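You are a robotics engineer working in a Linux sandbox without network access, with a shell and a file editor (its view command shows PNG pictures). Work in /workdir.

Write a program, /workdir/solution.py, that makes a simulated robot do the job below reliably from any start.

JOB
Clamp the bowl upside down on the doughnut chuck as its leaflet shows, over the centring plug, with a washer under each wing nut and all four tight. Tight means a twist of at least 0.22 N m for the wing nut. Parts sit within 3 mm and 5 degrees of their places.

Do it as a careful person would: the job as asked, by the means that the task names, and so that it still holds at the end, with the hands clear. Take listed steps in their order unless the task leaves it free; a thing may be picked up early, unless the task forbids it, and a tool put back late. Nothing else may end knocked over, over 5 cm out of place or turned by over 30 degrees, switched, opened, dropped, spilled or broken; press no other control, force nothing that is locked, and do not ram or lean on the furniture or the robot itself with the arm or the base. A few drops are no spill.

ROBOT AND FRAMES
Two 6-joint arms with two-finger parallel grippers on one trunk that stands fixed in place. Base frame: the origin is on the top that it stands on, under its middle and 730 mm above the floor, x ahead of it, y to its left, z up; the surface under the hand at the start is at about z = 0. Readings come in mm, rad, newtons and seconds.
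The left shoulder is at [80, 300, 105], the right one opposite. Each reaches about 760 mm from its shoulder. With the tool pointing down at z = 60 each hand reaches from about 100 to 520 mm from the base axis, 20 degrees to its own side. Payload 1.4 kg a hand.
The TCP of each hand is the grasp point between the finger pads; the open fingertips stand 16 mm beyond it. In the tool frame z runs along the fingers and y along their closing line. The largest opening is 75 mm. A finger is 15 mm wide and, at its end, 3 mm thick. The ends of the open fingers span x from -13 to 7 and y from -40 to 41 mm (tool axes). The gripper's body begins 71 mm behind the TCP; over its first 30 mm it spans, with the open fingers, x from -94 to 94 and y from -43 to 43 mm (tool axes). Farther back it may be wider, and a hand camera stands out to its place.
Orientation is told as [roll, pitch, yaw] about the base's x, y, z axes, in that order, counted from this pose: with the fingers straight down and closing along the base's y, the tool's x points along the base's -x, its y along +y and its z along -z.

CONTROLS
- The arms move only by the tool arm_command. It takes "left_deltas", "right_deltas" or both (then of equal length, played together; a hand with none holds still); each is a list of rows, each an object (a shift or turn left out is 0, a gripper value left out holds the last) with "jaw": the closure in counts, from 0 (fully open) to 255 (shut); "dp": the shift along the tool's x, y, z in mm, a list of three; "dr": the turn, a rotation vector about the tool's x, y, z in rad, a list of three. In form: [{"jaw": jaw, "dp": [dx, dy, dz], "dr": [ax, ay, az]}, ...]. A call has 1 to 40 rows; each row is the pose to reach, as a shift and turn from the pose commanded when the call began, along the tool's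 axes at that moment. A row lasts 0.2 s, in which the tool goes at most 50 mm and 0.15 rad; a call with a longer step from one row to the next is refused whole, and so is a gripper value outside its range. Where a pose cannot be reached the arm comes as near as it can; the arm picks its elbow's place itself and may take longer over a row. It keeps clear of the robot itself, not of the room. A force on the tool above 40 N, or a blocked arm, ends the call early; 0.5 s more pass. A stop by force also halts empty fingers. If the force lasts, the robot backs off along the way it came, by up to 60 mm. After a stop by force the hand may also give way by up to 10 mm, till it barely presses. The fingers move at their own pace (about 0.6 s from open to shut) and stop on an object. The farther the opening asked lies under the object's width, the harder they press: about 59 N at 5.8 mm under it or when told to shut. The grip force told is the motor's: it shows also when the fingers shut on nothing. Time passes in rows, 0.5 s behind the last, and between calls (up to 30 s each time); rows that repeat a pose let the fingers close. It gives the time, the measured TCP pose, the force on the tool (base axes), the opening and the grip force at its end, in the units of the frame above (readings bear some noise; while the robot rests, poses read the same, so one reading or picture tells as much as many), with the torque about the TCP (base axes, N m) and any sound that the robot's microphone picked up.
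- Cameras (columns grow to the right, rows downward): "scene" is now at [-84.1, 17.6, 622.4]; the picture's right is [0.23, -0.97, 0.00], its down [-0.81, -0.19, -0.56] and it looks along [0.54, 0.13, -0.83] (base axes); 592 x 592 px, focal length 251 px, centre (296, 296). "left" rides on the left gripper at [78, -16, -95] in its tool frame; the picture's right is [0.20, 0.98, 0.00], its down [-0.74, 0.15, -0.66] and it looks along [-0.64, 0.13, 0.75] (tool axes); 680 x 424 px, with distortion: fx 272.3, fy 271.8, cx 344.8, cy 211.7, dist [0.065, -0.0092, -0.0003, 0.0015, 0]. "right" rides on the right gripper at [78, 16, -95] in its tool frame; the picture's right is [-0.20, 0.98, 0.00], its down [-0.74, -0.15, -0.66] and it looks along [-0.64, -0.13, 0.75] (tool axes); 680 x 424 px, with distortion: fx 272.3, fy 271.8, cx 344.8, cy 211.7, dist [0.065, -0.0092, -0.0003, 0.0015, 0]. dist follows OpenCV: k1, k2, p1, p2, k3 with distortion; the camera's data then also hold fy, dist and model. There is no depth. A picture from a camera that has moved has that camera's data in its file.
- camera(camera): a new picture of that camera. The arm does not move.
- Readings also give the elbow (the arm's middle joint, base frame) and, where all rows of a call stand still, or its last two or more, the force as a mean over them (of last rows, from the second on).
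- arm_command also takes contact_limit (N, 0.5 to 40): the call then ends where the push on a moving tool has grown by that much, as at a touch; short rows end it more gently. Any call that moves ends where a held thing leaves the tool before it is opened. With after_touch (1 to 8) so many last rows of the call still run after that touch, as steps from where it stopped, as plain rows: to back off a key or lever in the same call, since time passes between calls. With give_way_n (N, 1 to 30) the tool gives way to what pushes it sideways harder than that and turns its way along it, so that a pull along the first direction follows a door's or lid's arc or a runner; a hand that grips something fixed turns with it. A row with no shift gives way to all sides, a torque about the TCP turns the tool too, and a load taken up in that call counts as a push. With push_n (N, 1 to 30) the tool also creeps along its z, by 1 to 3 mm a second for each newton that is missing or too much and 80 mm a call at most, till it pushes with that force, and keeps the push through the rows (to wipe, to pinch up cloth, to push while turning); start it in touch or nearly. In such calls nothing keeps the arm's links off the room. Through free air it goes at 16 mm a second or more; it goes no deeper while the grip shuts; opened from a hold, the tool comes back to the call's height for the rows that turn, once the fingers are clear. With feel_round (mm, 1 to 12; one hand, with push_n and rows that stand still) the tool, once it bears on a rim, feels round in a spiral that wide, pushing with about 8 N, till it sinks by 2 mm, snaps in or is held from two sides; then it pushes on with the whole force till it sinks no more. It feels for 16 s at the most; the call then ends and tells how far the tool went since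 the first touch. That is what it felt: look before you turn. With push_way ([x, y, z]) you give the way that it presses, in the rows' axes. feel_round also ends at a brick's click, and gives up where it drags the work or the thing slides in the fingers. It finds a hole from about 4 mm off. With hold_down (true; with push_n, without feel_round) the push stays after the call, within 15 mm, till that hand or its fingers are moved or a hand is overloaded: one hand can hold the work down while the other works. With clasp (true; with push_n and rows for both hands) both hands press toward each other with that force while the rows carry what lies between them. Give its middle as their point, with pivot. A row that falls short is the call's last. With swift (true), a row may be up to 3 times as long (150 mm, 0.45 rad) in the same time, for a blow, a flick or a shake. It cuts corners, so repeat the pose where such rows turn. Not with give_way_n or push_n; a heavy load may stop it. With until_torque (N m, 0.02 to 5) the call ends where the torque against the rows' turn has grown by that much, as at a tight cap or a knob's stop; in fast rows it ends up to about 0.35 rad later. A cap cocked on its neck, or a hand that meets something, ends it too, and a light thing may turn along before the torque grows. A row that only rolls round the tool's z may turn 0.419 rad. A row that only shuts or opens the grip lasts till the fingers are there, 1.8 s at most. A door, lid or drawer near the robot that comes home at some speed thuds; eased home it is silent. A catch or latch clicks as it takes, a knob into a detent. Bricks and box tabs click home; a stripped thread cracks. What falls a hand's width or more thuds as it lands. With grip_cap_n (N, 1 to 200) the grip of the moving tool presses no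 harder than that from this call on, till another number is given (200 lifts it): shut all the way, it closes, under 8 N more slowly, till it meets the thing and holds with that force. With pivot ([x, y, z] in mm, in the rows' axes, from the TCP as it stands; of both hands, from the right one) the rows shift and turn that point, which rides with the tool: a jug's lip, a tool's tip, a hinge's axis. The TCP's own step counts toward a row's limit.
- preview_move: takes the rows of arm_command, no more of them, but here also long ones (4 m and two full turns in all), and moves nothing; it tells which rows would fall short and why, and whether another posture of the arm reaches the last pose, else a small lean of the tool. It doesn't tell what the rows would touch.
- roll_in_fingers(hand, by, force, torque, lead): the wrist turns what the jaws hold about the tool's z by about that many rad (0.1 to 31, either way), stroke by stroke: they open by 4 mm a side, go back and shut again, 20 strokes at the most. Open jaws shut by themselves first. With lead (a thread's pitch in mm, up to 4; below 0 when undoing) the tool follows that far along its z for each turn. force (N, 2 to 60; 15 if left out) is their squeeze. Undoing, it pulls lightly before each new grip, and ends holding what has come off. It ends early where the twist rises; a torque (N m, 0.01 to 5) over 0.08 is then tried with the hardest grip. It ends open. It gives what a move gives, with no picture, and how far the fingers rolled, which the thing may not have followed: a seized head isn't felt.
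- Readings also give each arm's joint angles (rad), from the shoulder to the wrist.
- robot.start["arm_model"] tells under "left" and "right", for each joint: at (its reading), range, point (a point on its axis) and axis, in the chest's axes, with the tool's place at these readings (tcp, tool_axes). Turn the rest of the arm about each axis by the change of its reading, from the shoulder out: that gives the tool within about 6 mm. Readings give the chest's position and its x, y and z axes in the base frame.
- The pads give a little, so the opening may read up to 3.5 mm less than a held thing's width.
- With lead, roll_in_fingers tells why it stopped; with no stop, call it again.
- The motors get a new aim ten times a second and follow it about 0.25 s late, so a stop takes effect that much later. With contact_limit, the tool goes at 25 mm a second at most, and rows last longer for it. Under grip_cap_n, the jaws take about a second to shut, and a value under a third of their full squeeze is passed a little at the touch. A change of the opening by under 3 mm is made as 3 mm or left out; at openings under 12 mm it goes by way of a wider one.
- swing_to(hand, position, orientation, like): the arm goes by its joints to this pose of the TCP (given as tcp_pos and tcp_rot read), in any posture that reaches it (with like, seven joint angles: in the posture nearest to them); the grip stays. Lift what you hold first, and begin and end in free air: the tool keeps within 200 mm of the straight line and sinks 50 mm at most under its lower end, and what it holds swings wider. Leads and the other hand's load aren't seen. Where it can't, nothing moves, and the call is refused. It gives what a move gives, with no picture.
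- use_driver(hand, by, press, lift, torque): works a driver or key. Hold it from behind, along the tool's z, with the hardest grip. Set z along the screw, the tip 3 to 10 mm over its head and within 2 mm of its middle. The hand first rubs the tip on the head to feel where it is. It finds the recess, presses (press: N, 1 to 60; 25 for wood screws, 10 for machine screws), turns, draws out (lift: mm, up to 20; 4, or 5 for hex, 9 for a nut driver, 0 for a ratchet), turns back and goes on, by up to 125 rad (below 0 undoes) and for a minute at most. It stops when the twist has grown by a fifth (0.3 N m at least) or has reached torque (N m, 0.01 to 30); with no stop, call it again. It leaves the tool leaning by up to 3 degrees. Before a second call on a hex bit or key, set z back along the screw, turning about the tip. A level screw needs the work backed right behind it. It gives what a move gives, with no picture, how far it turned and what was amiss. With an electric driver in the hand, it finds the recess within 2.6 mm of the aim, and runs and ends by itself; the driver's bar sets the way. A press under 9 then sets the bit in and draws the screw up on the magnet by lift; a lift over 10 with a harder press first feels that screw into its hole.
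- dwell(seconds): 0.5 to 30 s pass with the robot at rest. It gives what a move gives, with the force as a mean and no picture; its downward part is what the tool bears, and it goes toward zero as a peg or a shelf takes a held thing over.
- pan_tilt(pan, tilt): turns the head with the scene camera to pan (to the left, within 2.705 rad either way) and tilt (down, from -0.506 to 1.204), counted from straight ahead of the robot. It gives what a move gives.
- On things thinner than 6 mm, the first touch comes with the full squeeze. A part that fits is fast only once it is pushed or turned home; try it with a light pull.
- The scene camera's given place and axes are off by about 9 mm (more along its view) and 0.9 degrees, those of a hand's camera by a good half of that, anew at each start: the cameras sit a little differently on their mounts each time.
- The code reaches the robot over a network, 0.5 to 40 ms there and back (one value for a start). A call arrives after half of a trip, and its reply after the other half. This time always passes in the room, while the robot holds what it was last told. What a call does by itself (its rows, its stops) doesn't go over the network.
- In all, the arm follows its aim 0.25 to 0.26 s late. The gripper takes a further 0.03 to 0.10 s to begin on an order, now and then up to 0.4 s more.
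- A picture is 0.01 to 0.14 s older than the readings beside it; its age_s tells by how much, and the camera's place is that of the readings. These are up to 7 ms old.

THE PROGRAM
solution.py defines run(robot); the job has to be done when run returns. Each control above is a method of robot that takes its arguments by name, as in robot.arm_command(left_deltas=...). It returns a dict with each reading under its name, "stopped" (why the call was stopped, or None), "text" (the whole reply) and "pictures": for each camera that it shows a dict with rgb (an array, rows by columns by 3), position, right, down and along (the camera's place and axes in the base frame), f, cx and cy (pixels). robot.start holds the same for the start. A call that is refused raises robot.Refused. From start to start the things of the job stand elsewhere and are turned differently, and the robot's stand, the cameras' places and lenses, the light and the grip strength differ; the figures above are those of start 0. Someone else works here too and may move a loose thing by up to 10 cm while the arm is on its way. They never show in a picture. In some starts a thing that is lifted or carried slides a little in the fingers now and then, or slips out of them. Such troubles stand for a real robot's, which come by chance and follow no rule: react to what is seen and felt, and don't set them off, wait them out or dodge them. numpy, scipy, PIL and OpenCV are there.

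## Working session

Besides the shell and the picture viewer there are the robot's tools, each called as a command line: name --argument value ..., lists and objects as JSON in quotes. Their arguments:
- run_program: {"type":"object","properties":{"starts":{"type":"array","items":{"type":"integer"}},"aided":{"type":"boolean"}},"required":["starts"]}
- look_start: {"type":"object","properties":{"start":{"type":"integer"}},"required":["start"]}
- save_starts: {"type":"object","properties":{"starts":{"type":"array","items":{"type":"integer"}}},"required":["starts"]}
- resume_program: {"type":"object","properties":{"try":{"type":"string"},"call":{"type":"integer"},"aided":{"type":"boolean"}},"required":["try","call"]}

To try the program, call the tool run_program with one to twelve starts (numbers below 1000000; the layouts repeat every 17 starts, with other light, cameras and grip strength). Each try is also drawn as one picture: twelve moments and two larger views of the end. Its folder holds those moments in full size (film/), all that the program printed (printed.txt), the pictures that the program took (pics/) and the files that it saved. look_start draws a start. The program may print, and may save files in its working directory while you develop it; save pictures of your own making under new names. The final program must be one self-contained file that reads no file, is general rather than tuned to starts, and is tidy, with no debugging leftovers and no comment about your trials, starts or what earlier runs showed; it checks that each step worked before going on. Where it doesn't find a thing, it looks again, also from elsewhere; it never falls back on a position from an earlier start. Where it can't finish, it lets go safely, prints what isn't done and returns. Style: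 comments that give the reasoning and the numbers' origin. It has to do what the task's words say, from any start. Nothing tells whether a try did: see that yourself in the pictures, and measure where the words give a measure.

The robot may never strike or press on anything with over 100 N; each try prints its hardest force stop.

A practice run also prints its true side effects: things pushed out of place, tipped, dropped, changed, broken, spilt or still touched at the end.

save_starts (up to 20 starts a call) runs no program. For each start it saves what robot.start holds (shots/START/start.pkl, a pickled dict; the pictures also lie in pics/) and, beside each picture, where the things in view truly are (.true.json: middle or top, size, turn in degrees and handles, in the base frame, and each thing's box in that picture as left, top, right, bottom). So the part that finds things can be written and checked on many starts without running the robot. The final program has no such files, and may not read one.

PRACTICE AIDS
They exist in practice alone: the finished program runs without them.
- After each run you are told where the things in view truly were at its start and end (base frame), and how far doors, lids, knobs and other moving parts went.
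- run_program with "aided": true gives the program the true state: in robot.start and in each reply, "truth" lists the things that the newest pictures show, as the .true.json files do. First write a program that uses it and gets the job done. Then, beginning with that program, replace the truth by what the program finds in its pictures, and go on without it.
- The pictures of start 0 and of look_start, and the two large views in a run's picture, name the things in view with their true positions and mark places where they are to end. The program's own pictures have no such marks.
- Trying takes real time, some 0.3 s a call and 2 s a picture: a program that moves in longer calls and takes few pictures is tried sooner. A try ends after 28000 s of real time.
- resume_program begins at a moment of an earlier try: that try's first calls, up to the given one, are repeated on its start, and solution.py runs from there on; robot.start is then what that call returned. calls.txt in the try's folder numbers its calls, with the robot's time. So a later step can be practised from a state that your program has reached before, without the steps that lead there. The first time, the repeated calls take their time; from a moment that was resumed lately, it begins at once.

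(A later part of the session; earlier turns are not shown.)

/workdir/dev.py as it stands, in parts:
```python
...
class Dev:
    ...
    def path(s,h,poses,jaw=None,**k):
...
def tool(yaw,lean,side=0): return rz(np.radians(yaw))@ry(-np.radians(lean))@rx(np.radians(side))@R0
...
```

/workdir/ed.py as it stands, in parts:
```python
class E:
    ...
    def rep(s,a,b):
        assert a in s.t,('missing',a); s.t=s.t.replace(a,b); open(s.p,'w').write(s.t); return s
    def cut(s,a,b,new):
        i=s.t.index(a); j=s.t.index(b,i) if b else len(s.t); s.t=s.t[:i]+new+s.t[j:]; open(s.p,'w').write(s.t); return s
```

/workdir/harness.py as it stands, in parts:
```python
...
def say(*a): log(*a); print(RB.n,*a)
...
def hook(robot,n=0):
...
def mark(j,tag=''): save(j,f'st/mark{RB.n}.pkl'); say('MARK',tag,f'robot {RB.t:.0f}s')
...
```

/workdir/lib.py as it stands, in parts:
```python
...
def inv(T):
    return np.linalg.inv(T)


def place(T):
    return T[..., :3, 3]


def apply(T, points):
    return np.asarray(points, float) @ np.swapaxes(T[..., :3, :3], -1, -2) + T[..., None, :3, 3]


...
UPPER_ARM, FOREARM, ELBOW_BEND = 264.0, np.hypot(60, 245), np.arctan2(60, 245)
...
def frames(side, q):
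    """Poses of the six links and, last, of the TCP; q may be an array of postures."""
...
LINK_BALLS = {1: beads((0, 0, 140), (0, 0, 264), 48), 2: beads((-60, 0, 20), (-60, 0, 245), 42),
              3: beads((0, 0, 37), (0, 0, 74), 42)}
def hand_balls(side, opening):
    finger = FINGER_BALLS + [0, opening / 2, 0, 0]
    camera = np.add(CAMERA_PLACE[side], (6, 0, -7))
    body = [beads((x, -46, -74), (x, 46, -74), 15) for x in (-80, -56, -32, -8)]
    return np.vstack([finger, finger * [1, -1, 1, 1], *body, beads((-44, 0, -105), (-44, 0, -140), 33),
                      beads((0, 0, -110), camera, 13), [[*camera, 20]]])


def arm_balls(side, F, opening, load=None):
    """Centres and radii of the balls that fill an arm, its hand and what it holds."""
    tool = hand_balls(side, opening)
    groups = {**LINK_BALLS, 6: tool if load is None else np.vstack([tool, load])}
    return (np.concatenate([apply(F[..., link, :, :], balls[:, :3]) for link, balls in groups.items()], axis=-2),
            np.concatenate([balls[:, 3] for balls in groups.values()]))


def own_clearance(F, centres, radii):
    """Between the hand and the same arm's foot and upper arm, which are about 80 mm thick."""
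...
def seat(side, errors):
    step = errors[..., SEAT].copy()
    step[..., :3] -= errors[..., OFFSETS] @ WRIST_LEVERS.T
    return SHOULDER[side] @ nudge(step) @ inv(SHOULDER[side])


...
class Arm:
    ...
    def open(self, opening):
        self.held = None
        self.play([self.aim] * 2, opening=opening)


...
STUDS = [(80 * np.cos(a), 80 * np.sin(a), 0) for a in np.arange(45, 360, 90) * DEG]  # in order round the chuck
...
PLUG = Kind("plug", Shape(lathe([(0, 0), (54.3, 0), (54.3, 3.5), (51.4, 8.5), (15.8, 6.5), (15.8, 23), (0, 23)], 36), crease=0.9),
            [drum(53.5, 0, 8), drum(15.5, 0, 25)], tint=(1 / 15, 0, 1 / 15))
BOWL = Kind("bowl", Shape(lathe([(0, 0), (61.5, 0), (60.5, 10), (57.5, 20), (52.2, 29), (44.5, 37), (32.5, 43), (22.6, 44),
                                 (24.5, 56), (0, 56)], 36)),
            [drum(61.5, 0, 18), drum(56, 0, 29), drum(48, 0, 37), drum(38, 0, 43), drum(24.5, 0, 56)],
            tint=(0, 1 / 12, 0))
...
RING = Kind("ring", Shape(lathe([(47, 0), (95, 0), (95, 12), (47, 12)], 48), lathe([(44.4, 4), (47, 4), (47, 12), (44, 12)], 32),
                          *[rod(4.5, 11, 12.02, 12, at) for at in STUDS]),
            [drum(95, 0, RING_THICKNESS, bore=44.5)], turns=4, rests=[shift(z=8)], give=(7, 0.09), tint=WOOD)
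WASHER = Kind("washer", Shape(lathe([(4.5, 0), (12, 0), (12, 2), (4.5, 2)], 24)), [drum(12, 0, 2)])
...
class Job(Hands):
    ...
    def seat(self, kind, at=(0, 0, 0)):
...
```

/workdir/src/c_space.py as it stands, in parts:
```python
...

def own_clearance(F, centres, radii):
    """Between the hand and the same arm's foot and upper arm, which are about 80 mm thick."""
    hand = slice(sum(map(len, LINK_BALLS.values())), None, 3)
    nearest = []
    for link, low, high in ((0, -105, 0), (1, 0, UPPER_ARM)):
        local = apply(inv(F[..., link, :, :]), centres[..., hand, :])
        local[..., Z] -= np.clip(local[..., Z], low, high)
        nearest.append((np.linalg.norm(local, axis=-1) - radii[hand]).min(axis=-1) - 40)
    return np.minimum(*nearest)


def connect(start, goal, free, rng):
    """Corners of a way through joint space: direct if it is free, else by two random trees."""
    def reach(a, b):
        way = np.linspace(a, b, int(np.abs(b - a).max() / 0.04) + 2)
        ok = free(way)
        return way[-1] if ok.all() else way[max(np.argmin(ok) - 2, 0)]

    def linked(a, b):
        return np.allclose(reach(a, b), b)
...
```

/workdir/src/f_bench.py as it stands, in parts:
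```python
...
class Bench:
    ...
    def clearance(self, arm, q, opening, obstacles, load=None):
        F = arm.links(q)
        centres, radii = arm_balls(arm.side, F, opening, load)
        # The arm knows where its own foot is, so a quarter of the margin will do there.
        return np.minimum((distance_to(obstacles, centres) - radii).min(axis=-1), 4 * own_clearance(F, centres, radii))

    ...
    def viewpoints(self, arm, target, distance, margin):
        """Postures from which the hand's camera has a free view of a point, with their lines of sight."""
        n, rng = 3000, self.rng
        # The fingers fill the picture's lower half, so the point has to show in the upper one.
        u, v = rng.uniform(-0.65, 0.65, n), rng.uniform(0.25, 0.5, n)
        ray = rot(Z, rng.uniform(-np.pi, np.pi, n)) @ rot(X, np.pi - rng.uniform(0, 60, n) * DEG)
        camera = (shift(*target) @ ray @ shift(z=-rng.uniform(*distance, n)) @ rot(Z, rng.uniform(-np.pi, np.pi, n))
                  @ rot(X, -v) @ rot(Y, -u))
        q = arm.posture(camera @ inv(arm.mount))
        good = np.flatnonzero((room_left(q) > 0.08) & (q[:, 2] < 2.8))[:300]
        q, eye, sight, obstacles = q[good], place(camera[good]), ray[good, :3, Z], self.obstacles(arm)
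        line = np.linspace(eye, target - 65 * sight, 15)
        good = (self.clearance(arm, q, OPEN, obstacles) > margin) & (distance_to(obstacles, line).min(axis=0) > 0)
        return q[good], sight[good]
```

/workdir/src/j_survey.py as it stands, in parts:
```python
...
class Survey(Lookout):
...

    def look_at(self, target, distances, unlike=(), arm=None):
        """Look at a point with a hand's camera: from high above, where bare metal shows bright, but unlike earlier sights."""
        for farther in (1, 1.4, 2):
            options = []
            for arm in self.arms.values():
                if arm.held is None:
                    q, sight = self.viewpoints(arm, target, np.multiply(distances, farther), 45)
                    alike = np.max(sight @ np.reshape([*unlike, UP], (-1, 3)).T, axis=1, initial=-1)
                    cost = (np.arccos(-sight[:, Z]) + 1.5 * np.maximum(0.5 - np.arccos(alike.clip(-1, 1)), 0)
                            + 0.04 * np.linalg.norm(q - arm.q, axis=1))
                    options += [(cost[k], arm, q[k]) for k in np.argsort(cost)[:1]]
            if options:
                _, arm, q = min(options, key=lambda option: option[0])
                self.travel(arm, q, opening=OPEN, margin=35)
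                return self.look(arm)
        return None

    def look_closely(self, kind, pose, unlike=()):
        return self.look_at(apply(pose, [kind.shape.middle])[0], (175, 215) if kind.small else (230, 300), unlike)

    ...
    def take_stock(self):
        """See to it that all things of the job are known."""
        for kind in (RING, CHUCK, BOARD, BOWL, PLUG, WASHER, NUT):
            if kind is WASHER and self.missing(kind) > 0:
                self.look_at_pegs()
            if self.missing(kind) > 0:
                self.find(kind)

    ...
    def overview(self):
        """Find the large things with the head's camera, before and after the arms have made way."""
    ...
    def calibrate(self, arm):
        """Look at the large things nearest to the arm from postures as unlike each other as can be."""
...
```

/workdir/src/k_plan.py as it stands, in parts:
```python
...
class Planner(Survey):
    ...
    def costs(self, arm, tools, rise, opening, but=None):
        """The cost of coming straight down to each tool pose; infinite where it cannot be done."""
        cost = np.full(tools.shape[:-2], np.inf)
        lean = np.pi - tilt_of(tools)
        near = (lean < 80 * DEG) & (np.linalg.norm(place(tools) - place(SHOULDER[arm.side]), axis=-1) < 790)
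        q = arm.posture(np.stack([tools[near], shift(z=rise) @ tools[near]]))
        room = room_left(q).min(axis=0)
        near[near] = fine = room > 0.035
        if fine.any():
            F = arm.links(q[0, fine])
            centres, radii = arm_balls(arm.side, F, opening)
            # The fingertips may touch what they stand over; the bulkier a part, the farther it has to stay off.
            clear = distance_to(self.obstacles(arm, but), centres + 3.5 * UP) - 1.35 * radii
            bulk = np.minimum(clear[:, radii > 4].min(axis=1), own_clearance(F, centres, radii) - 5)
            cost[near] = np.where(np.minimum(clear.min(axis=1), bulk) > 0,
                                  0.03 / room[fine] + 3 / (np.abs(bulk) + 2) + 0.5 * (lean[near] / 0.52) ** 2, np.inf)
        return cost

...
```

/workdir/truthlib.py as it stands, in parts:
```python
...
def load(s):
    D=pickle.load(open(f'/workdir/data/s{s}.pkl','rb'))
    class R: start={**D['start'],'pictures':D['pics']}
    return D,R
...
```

```bash
cd /workdir; cat solution.py; cat > t19.py <<'EOF'
import pickle,re
from lib import *
np.set_printoptions(precision=2,suppress=True,linewidth=200)
D=pickle.load(open('data/self.pkl','rb'))
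print(len(D)); print(D[0][2][:600])
for side,way,text in D:
    rows=[int(x) for x in re.findall(r'row (\d+): the arm would meet',text)]
    way=np.array(way)
    F=frames(side,way); c,r=arm_balls(side,F,75.)
    oc=own_clearance(F,c,r)
    if rows:
        k=rows[0]-1
        print(side,rows[0],len(rows),way[k],'own',oc[max(k-1,0):k+1],'tcp',place(F[k,6]), 'min before',oc[:k].min() if k else None)
    else: print(side,'free',oc.min(),way[-1])
EOF
python3 t19.py
```

```text
import sys,re; sys.path.insert(0,'/workdir')
from harness import *
def run(robot):
    j=Job(robot); rng=np.random.default_rng(1); out=[]
    for a in j.arms.values(): a.follow([np.r_[a.q[0],PARKED[1:]],PARKED])
    for side in ('right','left'):
        a=j.arms[side]
        for i in range(110):
            while True:
                g=rng.uniform([-1.6,-1.3,1.6,-.6,-1.4,-2],[1.6,1.2,3.0,1.5,1.4,2]); F=frames(side,g); c,r=arm_balls(side,F,75)
                if (c[:,2]-r).min()>0 and own_clearance(F,c,r)<15: break
            way=np.linspace(a.aim,g,41)[1:]; steps=step_of(inv(forward(side,a.aim))@forward(side,way))
            try: t=robot.preview_move(**{side+'_deltas':[{'dp':s[:3].tolist(),'dr':s[3:].tolist()} for s in steps]})['text']
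            except robot.Refused as e: t='REFUSED '+str(e)
            out.append((side,way,t))
    pickle.dump(out,open('/workdir/data/self.pkl','wb'))
220
right hand would fall short: row 30, 31, 32, 33, 34, 35, 36, 37, 38, 39, 40 (row 30: the arm would meet the robot's body; short by 9.0 mm and 0.035 rad; no clear posture reaches the last pose from here; it does with the tool turned by [0.157, -0.209, 0.035] rad about the base axes)
right 30 1 [-0.74 -0.97  2.42  1.23  0.79 -0.08] own [14.35 10.27] tcp [  38.97 -444.58  154.4 ] min before 14.347402781193807
right 34 1 [-0.78  0.16  2.51  1.41 -0.83 -0.06] own [9.64 7.4 ] tcp [ 179.59 -247.59   98.02] min before 9.64059594463808
right 36 1 [ 1.44 -0.64  2.64  0.73  0.77  0.47] own [19.89 17.95] tcp [ 181.57 -158.9    63.7 ] min before 19.89492785118344
right 38 1 [ 0.75 -0.96  2.66  1.15 -0.86  0.48] own [19.83 15.33] tcp [  13.12 -153.83  113.56] min before 19.83012122287245
right 29 1 [ 0.77 -1.01  2.36  1.16  0.86  0.48] own [21.8  14.14] tcp [ 215.78 -305.97  176.07] min before 21.7957087464071
right 35 1 [-1.14 -0.75  2.78  0.97  0.9  -1.58] own [28.87 22.7 ] tcp [ -39.28 -462.61  103.12] min before 28.868650261253066
right 38 1 [-0.89  0.07  2.62  1.35  0.99 -1.39] own [18.33 14.33] tcp [  -7.4  -475.58  100.46] min before 18.325239667317135
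right 33 1 [-0.7  -1.11  2.44  1.38 -0.63 -1.11] own [11.33  5.52] tcp [ 169.32 -304.72  121.35] min before 11.328301135825683
right 39 1 [ 0.84 -1.02  2.88  0.83 -1.19  1.32] own [19.56 10.98] tcp [ -15.17 -128.18  138.82] min before 19.55948439302186
right 25 1 [ 0.98  0.35  2.36  1.36  0.29 -0.49] own [16.34  7.9 ] tcp [ 150.53 -286.75   51.65] min before 16.3362625794296
right 32 1 [ 0.55 -0.18  2.3   1.36 -0.6  -0.31] own [11.95  6.51] tcp [ 103.62 -176.5    95.76] min before 11.949298792158785
right 34 1 [-0.6  -0.71  2.44  1.4  -0.64  0.23] own [15.69 11.11] tcp [ 169.59 -244.55  123.2 ] min before 15.691755457419688
right 32 1 [ 1.16  0.21  2.34  1.46 -0.61  0.33] own [30.12 24.93] tcp [  -5.66 -182.36   94.67] min before 30.116683047211012
right 34 1 [-1.07 -0.85  2.38  1.16  0.32  0.27] own [13.78  7.43] tcp [  85.35 -432.4   117.81] min before 13.783597128194089
right 36 1 [ 0.48 -0.89  2.52  0.69  0.1  -0.29] own [30.35 25.33] tcp [ 258.92 -231.15  122.4 ] min before 30.34698712355751
right 29 1 [ 0.46 -1.    2.44  0.86 -0.62 -0.44] own [28.94 21.34] tcp [ 175.59 -150.93  162.81] min before 28.937809392221865
right 36 1 [ 1.1   0.31  2.32  1.47  0.36 -0.4 ] own [13.15  9.15] tcp [ 156.23 -274.38   76.72] min before 13.150140700860199
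right 26 1 [0.96 0.06 2.32 1.25 0.27 0.06] own [13.73  5.96] tcp [ 150.21 -243.29   45.83] min before 13.725563924829402
right 34 1 [-0.24 -0.18  2.49  1.41 -0.61 -1.24] own [11.65  6.61] tcp [ 128.1  -254.4    55.49] min before 11.65333717500097
right 27 1 [ 0.26 -0.57  2.3   1.36  0.09 -0.13] own [9.21 2.57] tcp [ 159.38 -294.61  106.64] min before 9.21135841613642
right 26 1 [0.67 0.17 2.35 1.32 0.1  0.5 ] own [28.05 14.77] tcp [ 111.98 -252.71   41.57] min before 28.051133624766834
right 31 1 [-0.79 -0.93  2.43  1.39  0.51 -1.32] own [14.26  6.  ] tcp [  36.6  -444.82  143.68] min before 14.258524877246018
right 34 1 [ 0.54 -1.16  2.43  1.03  0.73  0.48] own [19.33 12.31] tcp [ 217.1  -316.95  170.99] min before 19.325351110153733
right 27 1 [-1.03 -0.24  2.43  1.31 -0.94 -1.26] own [14.19  6.69] tcp [ 209.52 -334.44   80.8 ] min before 14.18729252071185
right 40 1 [-0.9  -0.29  2.29  1.38  0.78  0.2 ] own [11.88  7.84] tcp [  37.53 -450.18  128.79] min before 11.880288471484192
right 31 1 [ 0.16 -0.8   2.36  1.34 -0.    0.06] own [ 3.53 -2.37] tcp [ 147.58 -282.4   107.51] min before 3.5274208473783943
right 24 1 [-0.88 -0.07  2.28  1.36  0.31 -0.3 ] own [27.51 22.87] tcp [  75.51 -417.99   80.11] min before 27.513843323125613
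right 28 1 [ 0.92  0.32  2.32  1.34  0.33 -0.17] own [14.07  8.79] tcp [ 153.49 -276.81   48.  ] min before 14.06979949466411
right 40 1 [-0.29 -0.58  2.51  0.9   0.39  0.38] own [15.87 10.88] tcp [ 197.85 -391.18   58.96] min before 15.87485561117279
right 29 1 [-0.94 -1.07  2.3   1.27 -0.74 -0.46] own [18.79 12.3 ] tcp [ 194.24 -318.56  178.39] min before 18.792926272789273
right 27 1 [-0.52 -0.81  2.41  1.41  0.54 -0.54] own [19.21 10.33] tcp [  63.3  -422.42  130.59] min before 19.208025164694504
right 29 1 [ 0.16 -1.04  2.35  1.41  0.97  0.96] own [15.77  7.68] tcp [ 149.7  -403.5   169.36] min before 15.77208767418432
right free 14.741598652603983 [-1.48 -1.02  2.97  0.54 -1.09 -1.98]
right 29 1 [ 0.26  0.2   2.45  1.38  0.53 -1.32] own [13.59  4.98] tcp [ 170.37 -395.81   61.3 ] min before 13.589806858116575
right 40 1 [ 0.84 -0.6   2.41  1.34  0.26  1.48] own [11.7   5.53] tcp [ 139.09 -212.03   77.32] min before 11.696167373592885
right 35 1 [ 0.91 -0.84  2.5   1.    0.99 -0.19] own [28.2  24.75] tcp [ 240.13 -302.74  159.34] min before 28.199759168630024
right 31 1 [-0.57  0.4   2.54  1.43  0.94 -1.16] own [24.29 19.51] tcp [  53.31 -483.21   89.47] min before 24.286737711754952
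right 35 1 [ 0.42 -0.13  2.41  1.06  1.05  0.52] own [24.55 18.65] tcp [ 241.33 -365.39   88.49] min before 24.550178526272845
right 39 1 [ 1.09 -0.93  2.29  1.36 -0.39 -0.17] own [12.69  8.38] tcp [  51.79 -194.32  144.94] min before 12.692899218193986
right free 8.908314556828891 [-0.88 -0.63  2.46  1.22 -0.4   0.09]
right 35 1 [ 0.22 -0.86  2.45  1.31 -0.1   1.29] own [11.03  2.35] tcp [ 155.86 -219.09  101.01] min before 11.027439967885726
right 25 1 [ 0.19 -0.62  2.35  1.09  0.84  0.28] own [29.77 21.73] tcp [ 219.06 -387.92  144.47] min before 29.77091209005546
right 31 1 [-0.93 -0.76  2.46  1.42 -0.74  0.14] own [18.39 14.77] tcp [ 182.62 -269.56  129.76] min before 18.388583478853917
right 36 1 [ 0.36 -1.15  2.6   1.11  0.12 -1.71] own [9.11 2.72] tcp [ 222.29 -305.85  112.04] min before 9.112625653815748
right 30 1 [-0.12 -0.34  2.49  1.33  0.5  -1.36] own [9.  0.5] tcp [ 140.95 -428.3    85.43] min before 8.998081821389214
right 33 1 [-1.   -0.57  2.33  1.24 -0.73 -0.76] own [20.87 14.52] tcp [ 204.14 -360.77  121.47] min before 20.869125152542892
right free 9.179140524072189 [-0.65 -0.92  2.74  0.99 -0.64  0.23]
right 38 1 [-0.89 -0.53  2.4   1.26  0.54  0.54] own [10.47  4.77] tcp [  74.64 -422.93   89.58] min before 10.471561124845877
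right 31 1 [-0.96 -0.76  2.33  1.15  0.92  0.44] own [28.48 21.97] tcp [  31.14 -470.96  167.36] min before 28.477615894038422
right free 7.511121542475038 [ 1.19 -1.09  2.94  0.72 -1.2   0.76]
right 27 1 [ 1.03 -0.27  2.4   1.39  0.76 -0.11] own [12.84  9.39] tcp [ 200.51 -295.07  118.88] min before 12.84196318034418
right 31 1 [ 0.74 -0.31  2.46  0.85 -0.96 -0.39] own [30.31 23.67] tcp [ 93.15 -96.81  85.8 ] min before 30.307486641390454
right 25 1 [-0.96  0.13  2.25  1.42  0.05 -0.27] own [17.98 12.23] tcp [  93.53 -382.23   67.07] min before 17.978783217473563
right 37 1 [-1.2  -0.39  2.35  1.47  0.04 -1.84] own [12.17  4.5 ] tcp [  54.55 -421.38   79.74] min before 12.170245096374543
right 37 1 [ 0.06  0.08  2.5   1.41 -0.71  1.76] own [10.54  9.57] tcp [ 149.47 -153.32   73.61] min before 10.54056444326298
right 31 1 [ 0.38  0.05  2.41  1.36 -0.36  0.7 ] own [12.72  6.43] tcp [  91.19 -195.3    67.16] min before 12.724731037614987
right free 10.264589050874818 [ 1.22 -0.67  2.31  1.44  0.06  1.32]
right free 6.603773622371413 [ 1.06 -0.69  2.27  1.42 -0.29 -0.44]
right 39 1 [-0.43 -0.78  2.95  0.81 -1.16  1.49] own [ 4.48 -3.66] tcp [ 205.72 -180.    104.19] min before 4.480839470361147
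right free 11.111597578942664 [ 0.7  -1.26  2.3   1.5  -0.26  1.79]
right 25 1 [ 0.08  0.25  2.36  1.4  -0.02  0.19] own [12.85  1.59] tcp [ 110.25 -283.95   56.97] min before 12.853551232358768
right 37 1 [-1.28  0.19  2.2   1.36  0.32  0.24] own [28.76 24.31] tcp [  51.26 -418.79   57.65] min before 28.75712312898426
right 31 1 [-0.18 -0.4   2.26  1.42  0.45  0.04] own [12.68  7.51] tcp [ 140.91 -386.28  120.33] min before 12.682400859123462
right 28 1 [-0.22 -0.33  2.28  1.3   0.87  0.44] own [23.76 16.94] tcp [ 156.49 -439.48  130.1 ] min before 23.761945044466486
right 32 1 [ 0.43  0.31  2.39  1.44  0.18 -1.07] own [ 5.75 -1.88] tcp [ 136.72 -338.97   52.78] min before 5.7503412992614145
right 32 1 [0.68 0.18 2.26 1.41 1.02 0.53] own [18.25 13.04] tcp [ 238.71 -323.61  105.2 ] min before 18.252191539089083
right 40 1 [ 0.7   0.03  2.46  1.39 -0.72  1.45] own [14.42 10.31] tcp [  49.03 -122.48   88.63] min before 14.417641413769147
right 33 1 [-1.32 -0.18  2.57  1.3   0.68 -0.97] own [10.48  4.22] tcp [ -52.   -399.29   86.62] min before 10.47623171363118
right 33 1 [ 0.03 -0.84  2.45  1.33 -0.4   1.51] own [ 7.44 -2.49] tcp [ 164.93 -190.95  124.69] min before 7.438554304051124
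right 32 1 [-0.45 -0.47  2.49  1.21 -0.37  0.33] own [17.4  10.26] tcp [ 169.16 -270.11   69.32] min before 17.401886167547545
right 28 1 [ 0.9  -0.    2.29  1.38  0.65  0.23] own [9.17 2.48] tcp [ 192.78 -279.9    91.  ] min before 9.165490382642211
right 37 1 [-0.34  0.07  2.65  1.41 -1.    0.6 ] own [13.   11.45] tcp [ 162.02 -173.62  120.96] min before 12.998117239469323
right 29 1 [-1.09  0.32  2.16  1.44  0.18  0.01] own [25.85 20.72] tcp [  80.78 -405.06   60.44] min before 25.84751428553058
right 29 1 [ 0.2   0.32  2.43  1.27  0.3  -0.65] own [17.8  10.08] tcp [ 130.84 -362.41   36.33] min before 17.80190882971025
right 38 1 [ 0.57 -0.99  2.42  1.38  0.85  1.09] own [12.63  6.33] tcp [ 183.77 -339.03  134.62] min before 12.632625002622206
right 32 1 [-0.04 -0.39  2.46  1.39  0.23  0.32] own [ -6.06 -10.5 ] tcp [ 107.86 -325.64   70.11] min before -6.059849184393109
right 34 1 [-0.67  0.1   2.31  1.3  -1.06 -0.81] own [21.12 15.96] tcp [ 242.9  -279.12   87.59] min before 21.123357336911
right 33 1 [-0.85 -0.51  2.59  1.3   0.71 -0.77] own [8.12 2.46] tcp [   1.58 -432.33   99.34] min before 8.120300956445874
right 35 1 [ 0.65 -0.86  2.46  1.01 -0.64 -0.76] own [19.07 13.3 ] tcp [ 137.33 -146.78  121.1 ] min before 19.066367269667168
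right 26 1 [-0.33 -0.07  2.32  1.3   0.64  0.37] own [12.98  4.76] tcp [ 131.54 -416.26   78.67] min before 12.975919485042297
right 37 1 [-0.07 -0.65  2.56  1.09 -0.04  1.24] own [19.57 12.4 ] tcp [ 191.49 -261.46   50.46] min before 19.569693502418602
right 27 1 [ 0.64  0.32  2.43  1.14 -0.8  -1.19] own [39.92 33.08] tcp [  78.45 -172.61    1.89] min before 39.92331624311001
right 36 1 [ 0.26 -0.59  2.47  0.75 -0.18 -0.13] own [30.37 24.31] tcp [ 251.55 -224.89   77.57] min before 30.36896147687665
right 27 1 [-0.49  0.16  2.38  1.33  0.07  0.94] own [ 9.57 -4.88] tcp [ 132.32 -311.76   34.37] min before 9.574424608023556
right 39 1 [ 0.24 -0.96  2.5   0.87 -0.13  0.1 ] own [17.29 11.53] tcp [ 222.88 -233.96  117.2 ] min before 17.29266900175989
right 28 1 [-1.11  0.19  2.41  1.33  0.55 -1.01] own [36.26 26.57] tcp [  -4.76 -435.22   62.96] min before 36.25732361181878
right 34 1 [-0.04 -0.27  2.59  1.34 -0.79  0.76] own [12.1   7.68] tcp [ 124.6  -163.01  105.3 ] min before 12.102665928810481
right 26 1 [ 0.98 -0.74  2.33  1.19  0.74  0.41] own [24.24 15.93] tcp [ 211.83 -250.52  146.04] min before 24.241029823764876
right 31 1 [ 0.77 -1.13  2.32  1.36  0.12  0.03] own [6.09 0.05] tcp [ 132.21 -255.68  141.71] min before 6.088219709507285
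right 33 1 [ 0.42 -0.52  2.39  1.15 -0.96 -0.34] own [20.74 15.74] tcp [ 119.93 -133.57  134.22] min before 20.738557174931373
right 39 1 [-0.45 -1.02  2.37  1.42 -0.36  1.81] own [12.38  6.26] tcp [ 201.11 -258.3   158.85] min before 12.377027297095154
right 37 1 [-0.31 -0.34  2.48  1.14 -1.01 -0.26] own [11.85  8.11] tcp [ 201.68 -204.43  107.6 ] min before 11.847078208388794
right 29 1 [ 0.83 -0.17  2.39  1.37 -0.42  0.29] own [16.7   8.51] tcp [  51.77 -191.97   84.17] min before 16.698845145953463
right free 6.172983712426159 [-1.34 -0.22  2.79  1.23  1.21 -1.46]
right 24 1 [-0.03  0.25  2.31  1.16 -0.29 -0.26] own [24.49 16.11] tcp [ 166.15 -266.28   13.64] min before 24.492756557432116
right 38 1 [-0.02 -0.36  2.54  1.43 -0.94 -0.06] own [12.05 10.38] tcp [ 106.97 -168.42  125.32] min before 12.050296801420615
right 26 1 [-0.3   0.3   2.25  1.42  0.81  0.31] own [17.25 10.84] tcp [ 133.43 -439.63   84.42] min before 17.253286517672265
right 24 1 [-0.77 -0.23  2.29  1.26  0.83  0.34] own [23.58 15.67] tcp [  72.07 -470.16  113.11] min before 23.578669430158342
right 24 1 [0.7  0.06 2.29 1.38 0.75 0.43] own [12.58  4.12] tcp [ 202.32 -311.38   88.17] min before 12.584437512162353
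right 30 1 [ 0.96 -0.43  2.46  0.88  0.9   0.29] own [26.42 19.47] tcp [ 250.49 -240.59   98.71] min before 26.41695442669011
right 37 1 [ 1.46 -0.43  2.5   1.23 -0.54  0.58] own [20.73 17.02] tcp [ -36.45 -204.49   83.6 ] min before 20.7262010643405
right free 11.079921115154207 [-1.56 -0.88  2.51  1.47 -0.87 -1.72]
right 34 1 [-1.26 -0.79  2.43  1.31 -0.26  0.29] own [10.56  2.87] tcp [ 137.32 -362.19   98.15] min before 10.564614455204094
right 27 1 [ 0.09 -0.91  2.34  1.37 -0.84 -1.08] own [19.66 11.58] tcp [ 149.37 -194.16  152.38] min before 19.655397665998393
right 31 1 [ 1.04 -0.87  2.45  0.88  0.08 -0.18] own [20.97 13.21] tcp [ 169.03 -154.26  121.52] min before 20.96929874376994
right 39 1 [ 0.03 -0.16  2.51  1.31 -0.72 -1.94] own [18.24 13.53] tcp [ 153.49 -218.24   32.82] min before 18.24309754157838
right 36 1 [ 0.91  0.21  2.41  1.4  -0.54  0.54] own [19.2  15.15] tcp [  18.3  -182.99   78.24] min before 19.204860613753425
right 37 1 [ 0.22 -0.33  2.33  1.3  -0.75 -0.27] own [15.06 10.77] tcp [ 141.6  -174.34  113.13] min before 15.058106988861624
right 31 1 [ 0.24 -0.61  2.51  0.86  0.99 -0.06] own [25.99 20.7 ] tcp [ 228.64 -403.02  130.13] min before 25.98536070707233
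right 39 1 [ 0.61 -0.61  2.61  1.23  0.69 -0.79] own [8.21 3.37] tcp [ 190.84 -367.33   94.85] min before 8.210084184720813
left 27 1 [-0.83  0.35  2.35  1.36  0.78 -0.85] own [57.37 51.11] tcp [ 34.38 119.47  77.61] min before 57.37218112684188
left 34 1 [ 0.64 -0.73  2.3   1.41 -0.9  -0.17] own [13.57  9.64] tcp [ 45.56 445.99 173.47] min before 13.56574536787285
left 31 1 [ 0.55 -0.19  2.32  1.29  0.71  0.78] own [19.56 12.93] tcp [207.08 290.76  82.29] min before 19.564496759892208
left 34 1 [-0.16 -0.42  2.4   1.04 -0.6  -0.34] own [19.66 12.53] tcp [217.74 357.42  79.67] min before 19.66444444155293
left 26 1 [ 0.82 -0.38  2.32  1.16  0.78  0.4 ] own [27.93 20.76] tcp [233.72 332.29 112.46] min before 27.934285759860984
left 29 1 [ 0.98 -0.45  2.36  1.42  0.2  -0.13] own [10.48  2.23] tcp [131.   337.18  94.54] min before 10.482511566054633
left 27 1 [-0.8  -0.42  2.44  1.4  -0.79 -1.01] own [ 6.86 -2.55] tcp [177.75 309.31  90.43] min before 6.858788933135969
left 38 1 [ 0.97  0.08  2.5   1.25  0.56 -0.21] own [25.53 18.75] tcp [171.33 291.9   57.5 ] min before 25.528532076948196
left 26 1 [-0.08  0.2   2.35  1.24 -0.78 -0.01] own [19.46 13.85] tcp [175.7  407.86  67.74] min before 19.460995508271978
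left 28 1 [ 0.28  0.04  2.46  1.33  0.57 -0.01] own [10.36  6.48] tcp [136.78 228.32  71.22] min before 10.363448510284016
left 40 1 [-1.03 -0.95  2.65  1.25  0.87 -0.58] own [10.8   7.28] tcp [-36.   182.79 119.19] min before 10.79870047205813
left 27 1 [-0.41 -0.67  2.31  1.36  0.92  0.93] own [18.46 10.89] tcp [115.1  155.74 150.76] min before 18.4568586782254
left 36 1 [-1.4  -0.15  2.37  1.22 -0.51 -0.42] own [12.73  6.61] tcp [142.42 206.98  58.94] min before 12.731249053609915
left 25 1 [ 0.81 -0.31  2.34  1.4  -0.21 -1.12] own [12.53  3.76] tcp [129.93 366.07  72.13] min before 12.53479483357976
left 40 1 [-1.07 -0.43  2.91  0.7   1.39 -1.26] own [23.32 14.98] tcp [-46.58 137.91 125.14] min before 23.320395844758977
left 29 1 [0.84 0.33 2.47 1.19 0.62 1.17] own [28.84 23.46] tcp [144.9  300.07   3.33] min before 28.84468482741825
left 30 1 [ 0.48 -1.07  2.51  1.35 -0.65  1.23] own [ 6.74 -1.89] tcp [ 61.42 451.46 147.21] min before 6.736052536485168
left 32 1 [-0.37 -0.82  2.53  0.74 -0.54  0.18] own [25.1  19.11] tcp [261.52 320.76 119.06] min before 25.096597651667267
left 38 1 [ 0.92 -1.13  2.84  0.92 -0.84 -1.12] own [16.96 10.75] tcp [ 55.29 454.3   46.83] min before 16.956280797998787
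left 30 1 [-0.89  0.36  2.49  1.4  -0.65  1.07] own [10.31  0.53] tcp [204.6  329.88  70.83] min before 10.314622085396664
left 32 1 [ 0.93 -0.87  2.47  0.79 -0.62 -0.16] own [30.31 23.73] tcp [ 95.71 497.48 143.2 ] min before 30.310009649166673
left 30 1 [ 1.   -0.2   2.46  1.29  0.25 -0.23] own [15.94  4.1 ] tcp [136.5  325.42  58.3 ] min before 15.935218889999213
left 24 1 [ 0.81 -0.87  2.3   1.2  -0.79 -0.32] own [27.16 18.96] tcp [ 59.83 456.94 172.84] min before 27.15879223921209
left 25 1 [ 0.58 -0.5   2.29  1.42 -0.49 -0.06] own [9.03 2.4 ] tcp [ 91.45 411.36 123.61] min before 9.027818982277765
left 39 1 [-0.54  0.24  2.84  1.28 -1.36  0.77] own [ 4.51 -4.32] tcp [209.98 406.85 123.06] min before 4.506740639852254
left 33 1 [ 0.67 -0.9   2.64  1.38 -0.91  0.72] own [10.25  7.92] tcp [ -6.06 437.94 132.67] min before 10.249752890349228
left 27 1 [-0.13  0.11  2.39  1.31  0.5  -0.42] own [37.3  27.29] tcp [128.55 194.43  67.27] min before 37.30121998282738
left 39 1 [ 0.81 -0.55  2.36  1.11  0.47  0.54] own [21.82 16.38] tcp [203.26 370.74  95.24] min before 21.817723451315985
left 33 1 [-0.41 -0.22  2.32  1.24 -0.9  -0.47] own [20.94 14.79] tcp [224.52 357.3  109.58] min before 20.93657250671555
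left 32 1 [-1.23 -0.06  2.35  1.44  0.37 -0.1 ] own [12.48  6.63] tcp [ 21.11 217.03  87.29] min before 12.484278592245609
left 36 1 [-0.15 -1.2   2.6   1.21 -0.81 -1.5 ] own [20.45 15.18] tcp [186.05 372.51 109.01] min before 20.445971064088496
left free 12.670170729431533 [ 0.4  -1.14  2.9   0.66  0.88 -0.27]
left 32 1 [ 1.19 -0.86  2.37  1.44 -0.15 -0.2 ] own [ 0.04 -4.97] tcp [ 69.38 365.24 107.28] min before 0.03557344482993585
left 26 1 [ 0.42 -0.08  2.38  1.38 -0.5   0.22] own [13.63  9.64] tcp [ 92.66 410.93  86.91] min before 13.63142993709728
left 33 1 [ 0.52 -1.04  2.58  1.13 -0.26  1.51] own [17.03  9.09] tcp [135.63 441.14 107.63] min before 17.034496799293507
left 38 1 [-0.84 -0.73  2.61  1.23 -0.86 -1.59] own [19.36 14.78] tcp [200.56 287.93  68.34] min before 19.362270524998195
left 32 1 [-0.78 -0.81  2.63  1.21 -0.85  1.55] own [16.1  14.37] tcp [237.45 341.42 136.93] min before 16.101186484842415
left 31 1 [ 0.62 -0.61  2.4   1.31  0.09 -0.71] own [17.53 12.32] tcp [163.98 321.71  87.37] min before 17.53394651375457
left 30 1 [-0.59 -0.55  2.49  0.96 -0.95  0.17] own [29.09 24.64] tcp [245.12 344.78 127.1 ] min before 29.09329424872827
left 33 1 [ 1.28 -1.16  2.5   0.78 -0.68  0.12] own [27.75 21.74] tcp [ -0.94 475.31 181.28] min before 27.746035966143324
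left 34 1 [-0.59 -0.33  2.4   1.45  0.34  0.66] own [ 1.18 -2.73] tcp [ 91.65 243.35  80.92] min before 1.183372725903837
left 37 1 [-0.44 -1.17  2.62  1.07 -0.19 -1.61] own [12.78  6.57] tcp [197.41 221.34  98.27] min before 12.777225757194714
left 35 1 [-0.99 -1.11  2.67  0.56 -1.15  0.25] own [28.07 23.72] tcp [255.41 288.03 177.93] min before 28.074489374007968
left 34 1 [-0.25 -0.74  2.45  1.28 -0.46  0.36] own [17.15 10.43] tcp [163.91 363.71 106.25] min before 17.15064181767545
left 34 1 [ 0.02 -1.09  2.51  0.74  0.04  0.35] own [27.6  22.12] tcp [256.08 313.31 155.3 ] min before 27.603136847321394
left 34 1 [ 0.49 -1.01  2.39  1.38  0.12  0.5 ] own [5.32 1.48] tcp [129.26 337.95 112.69] min before 5.318894857759112
left 32 1 [ 1.05 -1.02  2.32  1.35 -0.32  0.15] own [10.3   5.57] tcp [ 50.81 401.96 141.87] min before 10.30189530746052
left 33 1 [ 0.09 -1.12  2.31  1.4  -0.03 -0.97] own [15.72  8.81] tcp [155.82 277.27 148.64] min before 15.722124643965756
left 34 1 [-0.39 -0.72  2.64  0.68 -0.83 -0.4 ] own [23.82 21.51] tcp [254.05 340.02  85.45] min before 23.819223425716928
left 36 1 [ 0.36 -0.91  2.33  1.39 -0.02  0.36] own [8.75 4.84] tcp [131.85 346.49 121.87] min before 8.752613589243943
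left 34 1 [-1.05 -0.38  2.31  1.44  0.56  0.68] own [5.71 0.27] tcp [ 47.17 193.35 103.66] min before 5.7118764903799075
left free 6.176231536686217 [ 1.53 -1.21  2.81  1.06  0.89  1.81]
left 29 1 [-0.43 -0.33  2.31  1.24  0.65  0.66] own [23.55 16.61] tcp [147.66 172.14  93.47] min before 23.549163454183315
left free 10.194614744878358 [-1.58 -0.62  2.85  0.74  1.03 -0.13]
left 26 1 [-0.41  0.19  2.29  1.32  0.65  0.53] own [14.7   7.16] tcp [119.94 184.18  57.43] min before 14.699686991265366
left 29 1 [-0.48 -0.2   2.47  1.35 -0.56  1.35] own [10.43  0.35] tcp [203.71 366.5   85.56] min before 10.425034111654504
left 24 1 [ 0.64  0.27  2.31  1.4  -0.43 -0.46] own [17.61 10.24] tcp [ 86.14 382.98  57.76] min before 17.60524697542037
left 29 1 [-0.42 -0.75  2.52  1.29 -0.63  1.2 ] own [15.26  5.8 ] tcp [196.58 381.61 122.42] min before 15.258202862886762
left 33 1 [-0.83  0.07  2.6   1.23 -0.87  1.38] own [19.37 16.2 ] tcp [238.22 335.4   75.05] min before 19.370162255958974
left 27 1 [ 0.49 -0.79  2.37  1.03 -0.88 -0.25] own [30.81 23.38] tcp [123.84 471.05 165.16] min before 30.811515368888806
left 36 1 [ 1.35 -0.31  2.43  1.46  0.65 -1.19] own [15.03  9.47] tcp [209.01 356.36 122.  ] min before 15.031667407784994
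left 29 1 [ 0.68 -0.07  2.52  1.38 -0.79  0.38] own [21.92 13.97] tcp [ 23.86 437.76 104.9 ] min before 21.915513950951947
left 25 1 [ 0.03 -0.99  2.35  1.2  -0.73 -0.03] own [20.92 14.36] tcp [155.92 413.28 170.23] min before 20.922904821354734
left 34 1 [ 1.29 -1.18  2.31  1.46 -0.16 -0.6 ] own [12.86  6.62] tcp [ 76.72 366.18 139.35] min before 12.862538252471907
left 36 1 [ 1.08 -1.22  2.82  0.98 -0.7   1.47] own [17.69  8.44] tcp [-13.13 460.51  99.11] min before 17.68754262214773
left 39 1 [-0.41 -1.17  2.64  1.24  0.89 -1.75] own [15.68 12.04] tcp [ 73.74 123.52 164.43] min before 15.68105931956164
left 30 1 [-0.51 -1.04  2.47  1.4  -0.61  1.3 ] own [ 5.9  -3.06] tcp [186.5  378.11 152.12] min before 5.903065343446208
left 38 1 [ 1.51 -1.22  2.45  0.86  0.82  0.41] own [28.28 22.64] tcp [178.08 430.45 200.77] min before 28.283109584807207
left 27 1 [ 0.67 -0.31  2.35  1.29 -0.35  0.19] own [13.92  8.44] tcp [ 97.61 413.26  83.76] min before 13.924229723370686
left 34 1 [0.82 0.16 2.31 1.28 0.89 0.71] own [18.76 12.99] tcp [223.6  312.22  66.65] min before 18.76472519039089
left 31 1 [ 0.47 -0.14  2.32  1.28  0.52  0.27] own [12.23  6.13] tcp [187.72 283.57  74.46] min before 12.227698609770883
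left 35 1 [-1.18 -0.31  2.41  1.01  0.87  0.68] own [24.6  18.43] tcp [ 16.87 116.15  81.43] min before 24.596315609960087
left free 1.914104814614653 [-0.29 -0.04  2.51  1.39 -0.54 -0.86]
left 36 1 [-0.53 -0.57  2.4   1.36  0.43  1.61] own [16.33  9.74] tcp [148.12 213.43  79.86] min before 16.328484205140924
left 40 1 [-0.02 -0.83  2.5   1.23 -0.2   1.54] own [11.19  2.63] tcp [188.94 372.44  95.76] min before 11.188410254436704
left 33 1 [ 1.04  0.59  2.65  1.33  1.1  -0.02] own [16.83 15.24] tcp [212.28 266.81  97.54] min before 16.82510725260822
left 31 1 [-0.43  0.44  2.53  1.29  1.05 -0.25] own [46.8  41.11] tcp [ 73.07 128.77  86.91] min before 46.79886743844261
left free 11.734135482991434 [-0.11 -0.8   2.41  1.45  0.66  1.26]
left 27 1 [-0.76  0.35  2.42  1.39 -0.49  0.25] own [10.43  2.12] tcp [156.44 330.97  69.82] min before 10.426769032258868
left 27 1 [ 0.95  0.08  2.45  1.35  0.33 -1.24] own [15.14  2.55] tcp [178.62 306.12  50.4 ] min before 15.143407586722901
left 38 1 [-1.47 -1.21  2.79  1.17  1.02  1.79] own [15.03  6.8 ] tcp [-48.78 185.65  77.21] min before 15.034403865967178
left 39 1 [-0.38 -0.68  2.73  0.98  0.75 -0.07] own [5.23 5.3 ] tcp [ 89.6  164.29  53.45] min before 5.226402885112137
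left 36 1 [ 0.04 -0.46  2.51  1.24  0.58 -1.36] own [18.77 12.61] tcp [175.07 177.3   95.66] min before 18.771932765324436
left 27 1 [-0.76  0.16  2.26  1.43  0.26 -0.22] own [28.3  19.09] tcp [ 85.74 202.89  72.99] min before 28.303343705586343
left 33 1 [ 0.49 -0.74  2.48  0.79 -0.58 -0.23] own [28.83 22.73] tcp [182.86 459.79 113.39] min before 28.828995786994085
left 36 1 [ 0.75 -0.81  2.35  1.42  0.26 -0.05] own [11.13  7.42] tcp [143.64 315.91 117.52] min before 11.12873781013441
left 29 1 [-0.94 -0.01  2.26  1.37 -0.06  0.22] own [17.93 12.45] tcp [134.6  231.43  68.25] min before 17.93364102451693
left 33 1 [ 0.46 -0.73  2.44  1.43  0.38 -0.95] own [ 5.56 -0.41] tcp [164.05 245.61 111.69] min before 5.5571029410435315
left 39 1 [ 0.63 -0.93  2.28  1.45  0.83  0.89] own [11.28  6.11] tcp [182.82 265.83 166.42] min before 11.277849222474956
left 36 1 [-0.44 -0.49  2.25  1.45 -0.83 -0.36] own [12.3   7.59] tcp [191.55 363.02 157.08] min before 12.29736295078662
left 25 1 [-0.09  0.21  2.33  1.41  0.03  0.46] own [16.21  3.47] tcp [123.73 309.23  56.62] min before 16.212988395339963
left 27 1 [ 0.98 -0.88  2.33  1.2  -0.82 -0.44] own [22.99 15.05] tcp [ 32.15 453.98 166.14] min before 22.990777497168224
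left free 1.6279925872231473 [-1.2  -0.92  2.92  0.83 -1.06  1.95]
left 36 1 [ 0.86  0.12  2.31  1.4  -0.08 -0.86] own [13.29  6.28] tcp [129.24 348.41  52.57] min before 13.28712209101522
left 30 1 [-0.7  -0.01  2.51  1.38 -0.63  0.66] own [8.71 1.73] tcp [179.87 354.76  89.93] min before 8.70702878703515
left free 6.0753113424857474 [-0.14 -0.86  2.85  0.99 -1.13  1.71]
left 35 1 [-0.21 -0.97  2.53  0.71  0.72  0.18] own [27.31 21.66] tcp [210.34 162.2  151.28] min before 27.310444890999847
left 34 1 [-0.79 -0.87  2.53  1.37  0.88  0.01] own [15.18 13.11] tcp [ -0.88 179.24 128.16] min before 15.179427494410575
left 29 1 [-0.8   0.43  2.5   1.23 -0.43  0.52] own [13.58  4.42] tcp [149.91 335.12  35.99] min before 13.5827521350311
left 29 1 [0.67 0.06 2.3  1.43 0.03 0.57] own [11.55  3.08] tcp [107.05 361.52  67.86] min before 11.550731990086305
left 29 1 [-1.06 -1.08  2.29  1.44  0.17 -0.64] own [13.67  5.96] tcp [ 47.99 209.64 149.4 ] min before 13.670818535152094
left 31 1 [ 0.71 -1.12  2.34  1.45  0.15 -0.9 ] own [7.69 0.74] tcp [153.54 302.96 139.95] min before 7.685571717302153
left 37 1 [-1.16 -1.21  2.85  0.9   0.6  -1.22] own [15.12  9.04] tcp [-11.84 143.25  79.07] min before 15.11783839000043
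left 26 1 [ 0.24  0.    2.35  1.39 -0.85 -0.76] own [11.74  2.7 ] tcp [127.63 424.02  86.13] min before 11.743410157221788
left 36 1 [-1.2  -0.27  2.34  1.45  0.47  0.65] own [ 2.93 -1.89] tcp [ 39.84 210.25  89.97] min before 2.9277739510625764
left 25 1 [ 0.67  0.3   2.3   1.29 -0.58 -1.22] own [68.92 60.28] tcp [105.47 408.36  16.07] min before 68.92116895157343
left 36 1 [ 1.01 -0.59  2.6   1.12  0.48 -1.38] own [16.36 10.73] tcp [217.93 335.78  72.9 ] min before 16.358132271697656
left free 14.694070829721326 [-1.14 -1.11  2.99  0.48 -1.18  1.22]
left 30 1 [ 0.37 -1.05  2.42  0.94 -0.25 -0.1 ] own [22.73 14.65] tcp [200.11 393.9  153.16] min before 22.730668116834067
left 27 1 [ 0.9  -0.01  2.32  1.33 -0.46 -0.42] own [17.28 10.11] tcp [ 72.57 409.11  65.52] min before 17.27611007314087
```

```bash
cd /workdir; cat > t19.py <<'EOF'
import pickle,re
from lib import *
from scipy.optimize import least_squares
np.set_printoptions(precision=1,suppress=True,linewidth=200)
D=pickle.load(open('data/self.pkl','rb'))
B=[];FR=[];S=[]
for side,way,text in D:
    rows=[int(x) for x in re.findall(r'row (\d+): the arm would meet',text)]
    way=np.array(way)
    if rows:
        k=rows[0]-1; F=frames(side,(way[k]+way[k-1])/2)
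        if abs(place(F[6])[1])>150: B.append(F); S.append(side)
B=np.array(B); S=np.array(S)
# which hand ball is nearest to which link at the boundary
from collections import Counter
out=[]
for F,side in zip(B,S):
    c,r=arm_balls(side,F,75.); n=sum(map(len,LINK_BALLS.values())); tool=hand_balls(side,75.)
    best=[]
    for link,low,high in ((0,-105,0),(1,0,264)):
        l=apply(inv(F[link]),c[n:]); l0=l.copy(); l[:,2]-=np.clip(l[:,2],low,high); d=np.linalg.norm(l,axis=1)-r[n:]-40; k=d.argmin(); best.append((d[k],link,tool[k],l0[k]))
    out.append(min(best,key=lambda b:b[0])+(side,))
import itertools
g={}
for d,link,t,l,side in out: g.setdefault((link,int(round(t[0]/20)*20),int(round(t[2]/20)*20)),[]).append((d,*l))
for k,v in sorted(g.items()): v=np.array(v); print(k,len(v),np.percentile(v[:,0],[0,50,100]),v[:,1:].mean(0))
EOF
python3 t19.py
```

```text
(0, 0, 20) 3 [ 1.  12.  19.5] [ 44.4 -22.2 -56.3]
(0, 80, -100) 1 [23.4 23.4 23.4] [ 76.5 -33.3 -54.5]
(1, -80, -80) 6 [ 5.9  8.4 16.6] [ 39.6  -3.5 -10.3]
(1, -80, -60) 12 [ 1.2  5.2 12.7] [ 52.7   4.1 -12.5]
(1, -60, -80) 6 [ 3.2  7.9 12.6] [ 39.5  21.1 -20.5]
(1, -60, -60) 5 [ 4.7  7.9 30.1] [ 55.7  -7.3 -24. ]
(1, -60, -40) 1 [6.6 6.6 6.6] [55.8  4.3 13.3]
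(1, -40, -140) 2 [0.1 0.2 0.3] [ 64.8  24.8 -14.1]
(1, -40, -80) 4 [5.1 7.3 9.6] [ 45.2 -31.  -16.7]
(1, -40, -60) 2 [1.1 3.1 5. ] [48.5  8.1  0.4]
(1, -20, -60) 1 [6. 6. 6.] [56.5 16.6 -3.4]
(1, -20, -20) 1 [1.5 1.5 1.5] [ 39.6 -20.2 -15.7]
(1, 0, -80) 5 [ 6.2  7.8 11.3] [34.3 26.2 -8.2]
(1, 0, -60) 17 [ 6.5 10.9 54.3] [58.9 12.9 -4.3]
(1, 0, -40) 4 [ 6.4  6.8 12.6] [ 47.5   6.4 -24.5]
(1, 0, -20) 2 [6.3 7.5 8.7] [47.2 -9.1 -7.5]
(1, 0, 0) 7 [ 3.7  9.6 23.7] [ 45.8  -6.3 -18.6]
(1, 20, -100) 1 [14.3 14.3 14.3] [ 28.5   6.8 -60.5]
(1, 80, -100) 112 [-16.4  -2.5  17.4] [47.   2.3 47.9]
```

```bash
cd /workdir; python3 - <<'EOF'
from ed import E
E('src/c_space.py').cut('def own_clearance','def connect','''def own_clearance(F, centres, radii):
    """Between the hand and the same arm's foot and upper arm. The controller keeps it 58 mm off their axes."""
    hand = slice(sum(map(len, LINK_BALLS.values())), None)
    nearest = []
    for link, low, high in ((0, -105, 0), (1, 0, UPPER_ARM)):
        local = apply(inv(F[..., link, :, :]), centres[..., hand, :])
        local[..., Z] -= np.clip(local[..., Z], low, high)
        nearest.append((np.linalg.norm(local, axis=-1) - radii[hand]).min(axis=-1) - 58)
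    return np.minimum(*nearest)


''')
E('src/k_plan.py').rep("own_clearance(F, centres, radii) - 5)","own_clearance(F, centres, radii))")
E('src/f_bench.py').rep("(q[:, 2] < 2.8))[:300]","(q[:, 1] > -0.9) & (q[:, 2] < 2.6))[:300]")
E('src/j_survey.py').rep("unlike=(), arm=None):\n        \"\"\"Look at a point","unlike=()):\n        \"\"\"Look at a point")
EOF
python3 build.py; cat > solution.py <<'EOF'
import sys; sys.path.insert(0,'/workdir')
from harness import *
def run(robot):
    j=Job(hook(robot))
    try:
        j.overview()
        for a in j.arms.values(): j.calibrate(a)
        j.take_stock(); mark(j,'stock')
        for k in (PLUG,BOWL,RING): j.seat(k); mark(j,k.name)
        for at in STUDS: j.seat(WASHER,at); mark(j,'washer')
    except Exception: say(traceback.format_exc()[-600:])
EOF
cat t17.py
```

```text
# offline planner test on all layouts
from harness import *
from multiprocessing import Pool
def world(s):
    D,R=load(s); L=Planner(R); o=pickle.load(open(f'data/cal{s}.pkl','rb'))
    for k in o['errors']: L.calibration.errors[k][:]=o['errors'][k]
    K={k.name:k for k in NAMED.values()}
    for n,p,t in o['things']: L.enter(K[n],p,np.ones(6)).sights=[1]
    return L
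def runs(c):  # feasible strides from each start
    ok=np.isfinite(c); return np.cumprod([np.roll(ok,-k,axis=1) for k in range(13)],axis=0).sum(0)-1
def one(s):
    L=world(s); C=L.all_of(CHUCK)[0].pose; out=[]; t0=time.time()
    jobs=[(PLUG,(0,0,0),48,68),(BOWL,(0,0,0),48,68),(RING,(0,0,0),86,34)]+[(WASHER,S,95,27) for S in STUDS]+[(NUT,S,104.5,18) for S in STUDS]
    for kind,S,z,rise in jobs:
        at=C@shift(S[0],S[1],z); G=GRIPS[kind].grasps; c=L.table(kind,Stop(at@(ROUND if kind is NUT else alike(kind)),rise,0),G); txt=''
        if kind is NUT:
            c[:,:,len(LEANS):]=np.inf; r=runs(c); c=np.where(r>=3,c+(12-r)*.5,np.inf); txt=f'[{r.max()*15}]'
        try:
            for _ in range(5):
                leg=L.plan([t for t in L.all_of(kind) if not t.done],c.min(1)); L.things.remove(leg.thing)
                T=leg.thing.pose@leg.take@leg.grasp; a=list(L.arms.values()).index(leg.arm)
                if leg.put is None:
                    txt+=f'{leg.arm.side[0].upper()}{180-tilt_of(T)/DEG:.0f}>{180-tilt_of(at@leg.grasp)/DEG:.0f}'; break
                P=leg.put; txt+=f'{leg.arm.side[0]}{180-tilt_of(T)/DEG:.0f}>{180-tilt_of(P@leg.grasp)/DEG:.0f}'+(f't{tilt_of(P)/DEG:.0f}' if kind is NUT else '')+','
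                if kind is NUT and tilt_of(P)<.6: P=shift(*place(P)[:2])@rot(Z,heading(P[:3,0]))
                L.enter(kind,P,np.ones(6))
        except Setback: txt+='FAIL'; [L.things.remove(t) for t in [t for t in L.all_of(kind) if not t.done][:1]]
        L.enter(kind,C@shift(S[0],S[1],{RING:80,WASHER:92}.get(kind,z)),np.ones(6)).done=True; out.append(txt)
    print(s%17,f'{time.time()-t0:.0f}s',*out[:3],'|',*out[3:7],'|',*out[7:],flush=True)
if __name__=='__main__': Pool(2).map(one,[int(a) for a in sys.argv[1:]] or range(17,34),1)
```

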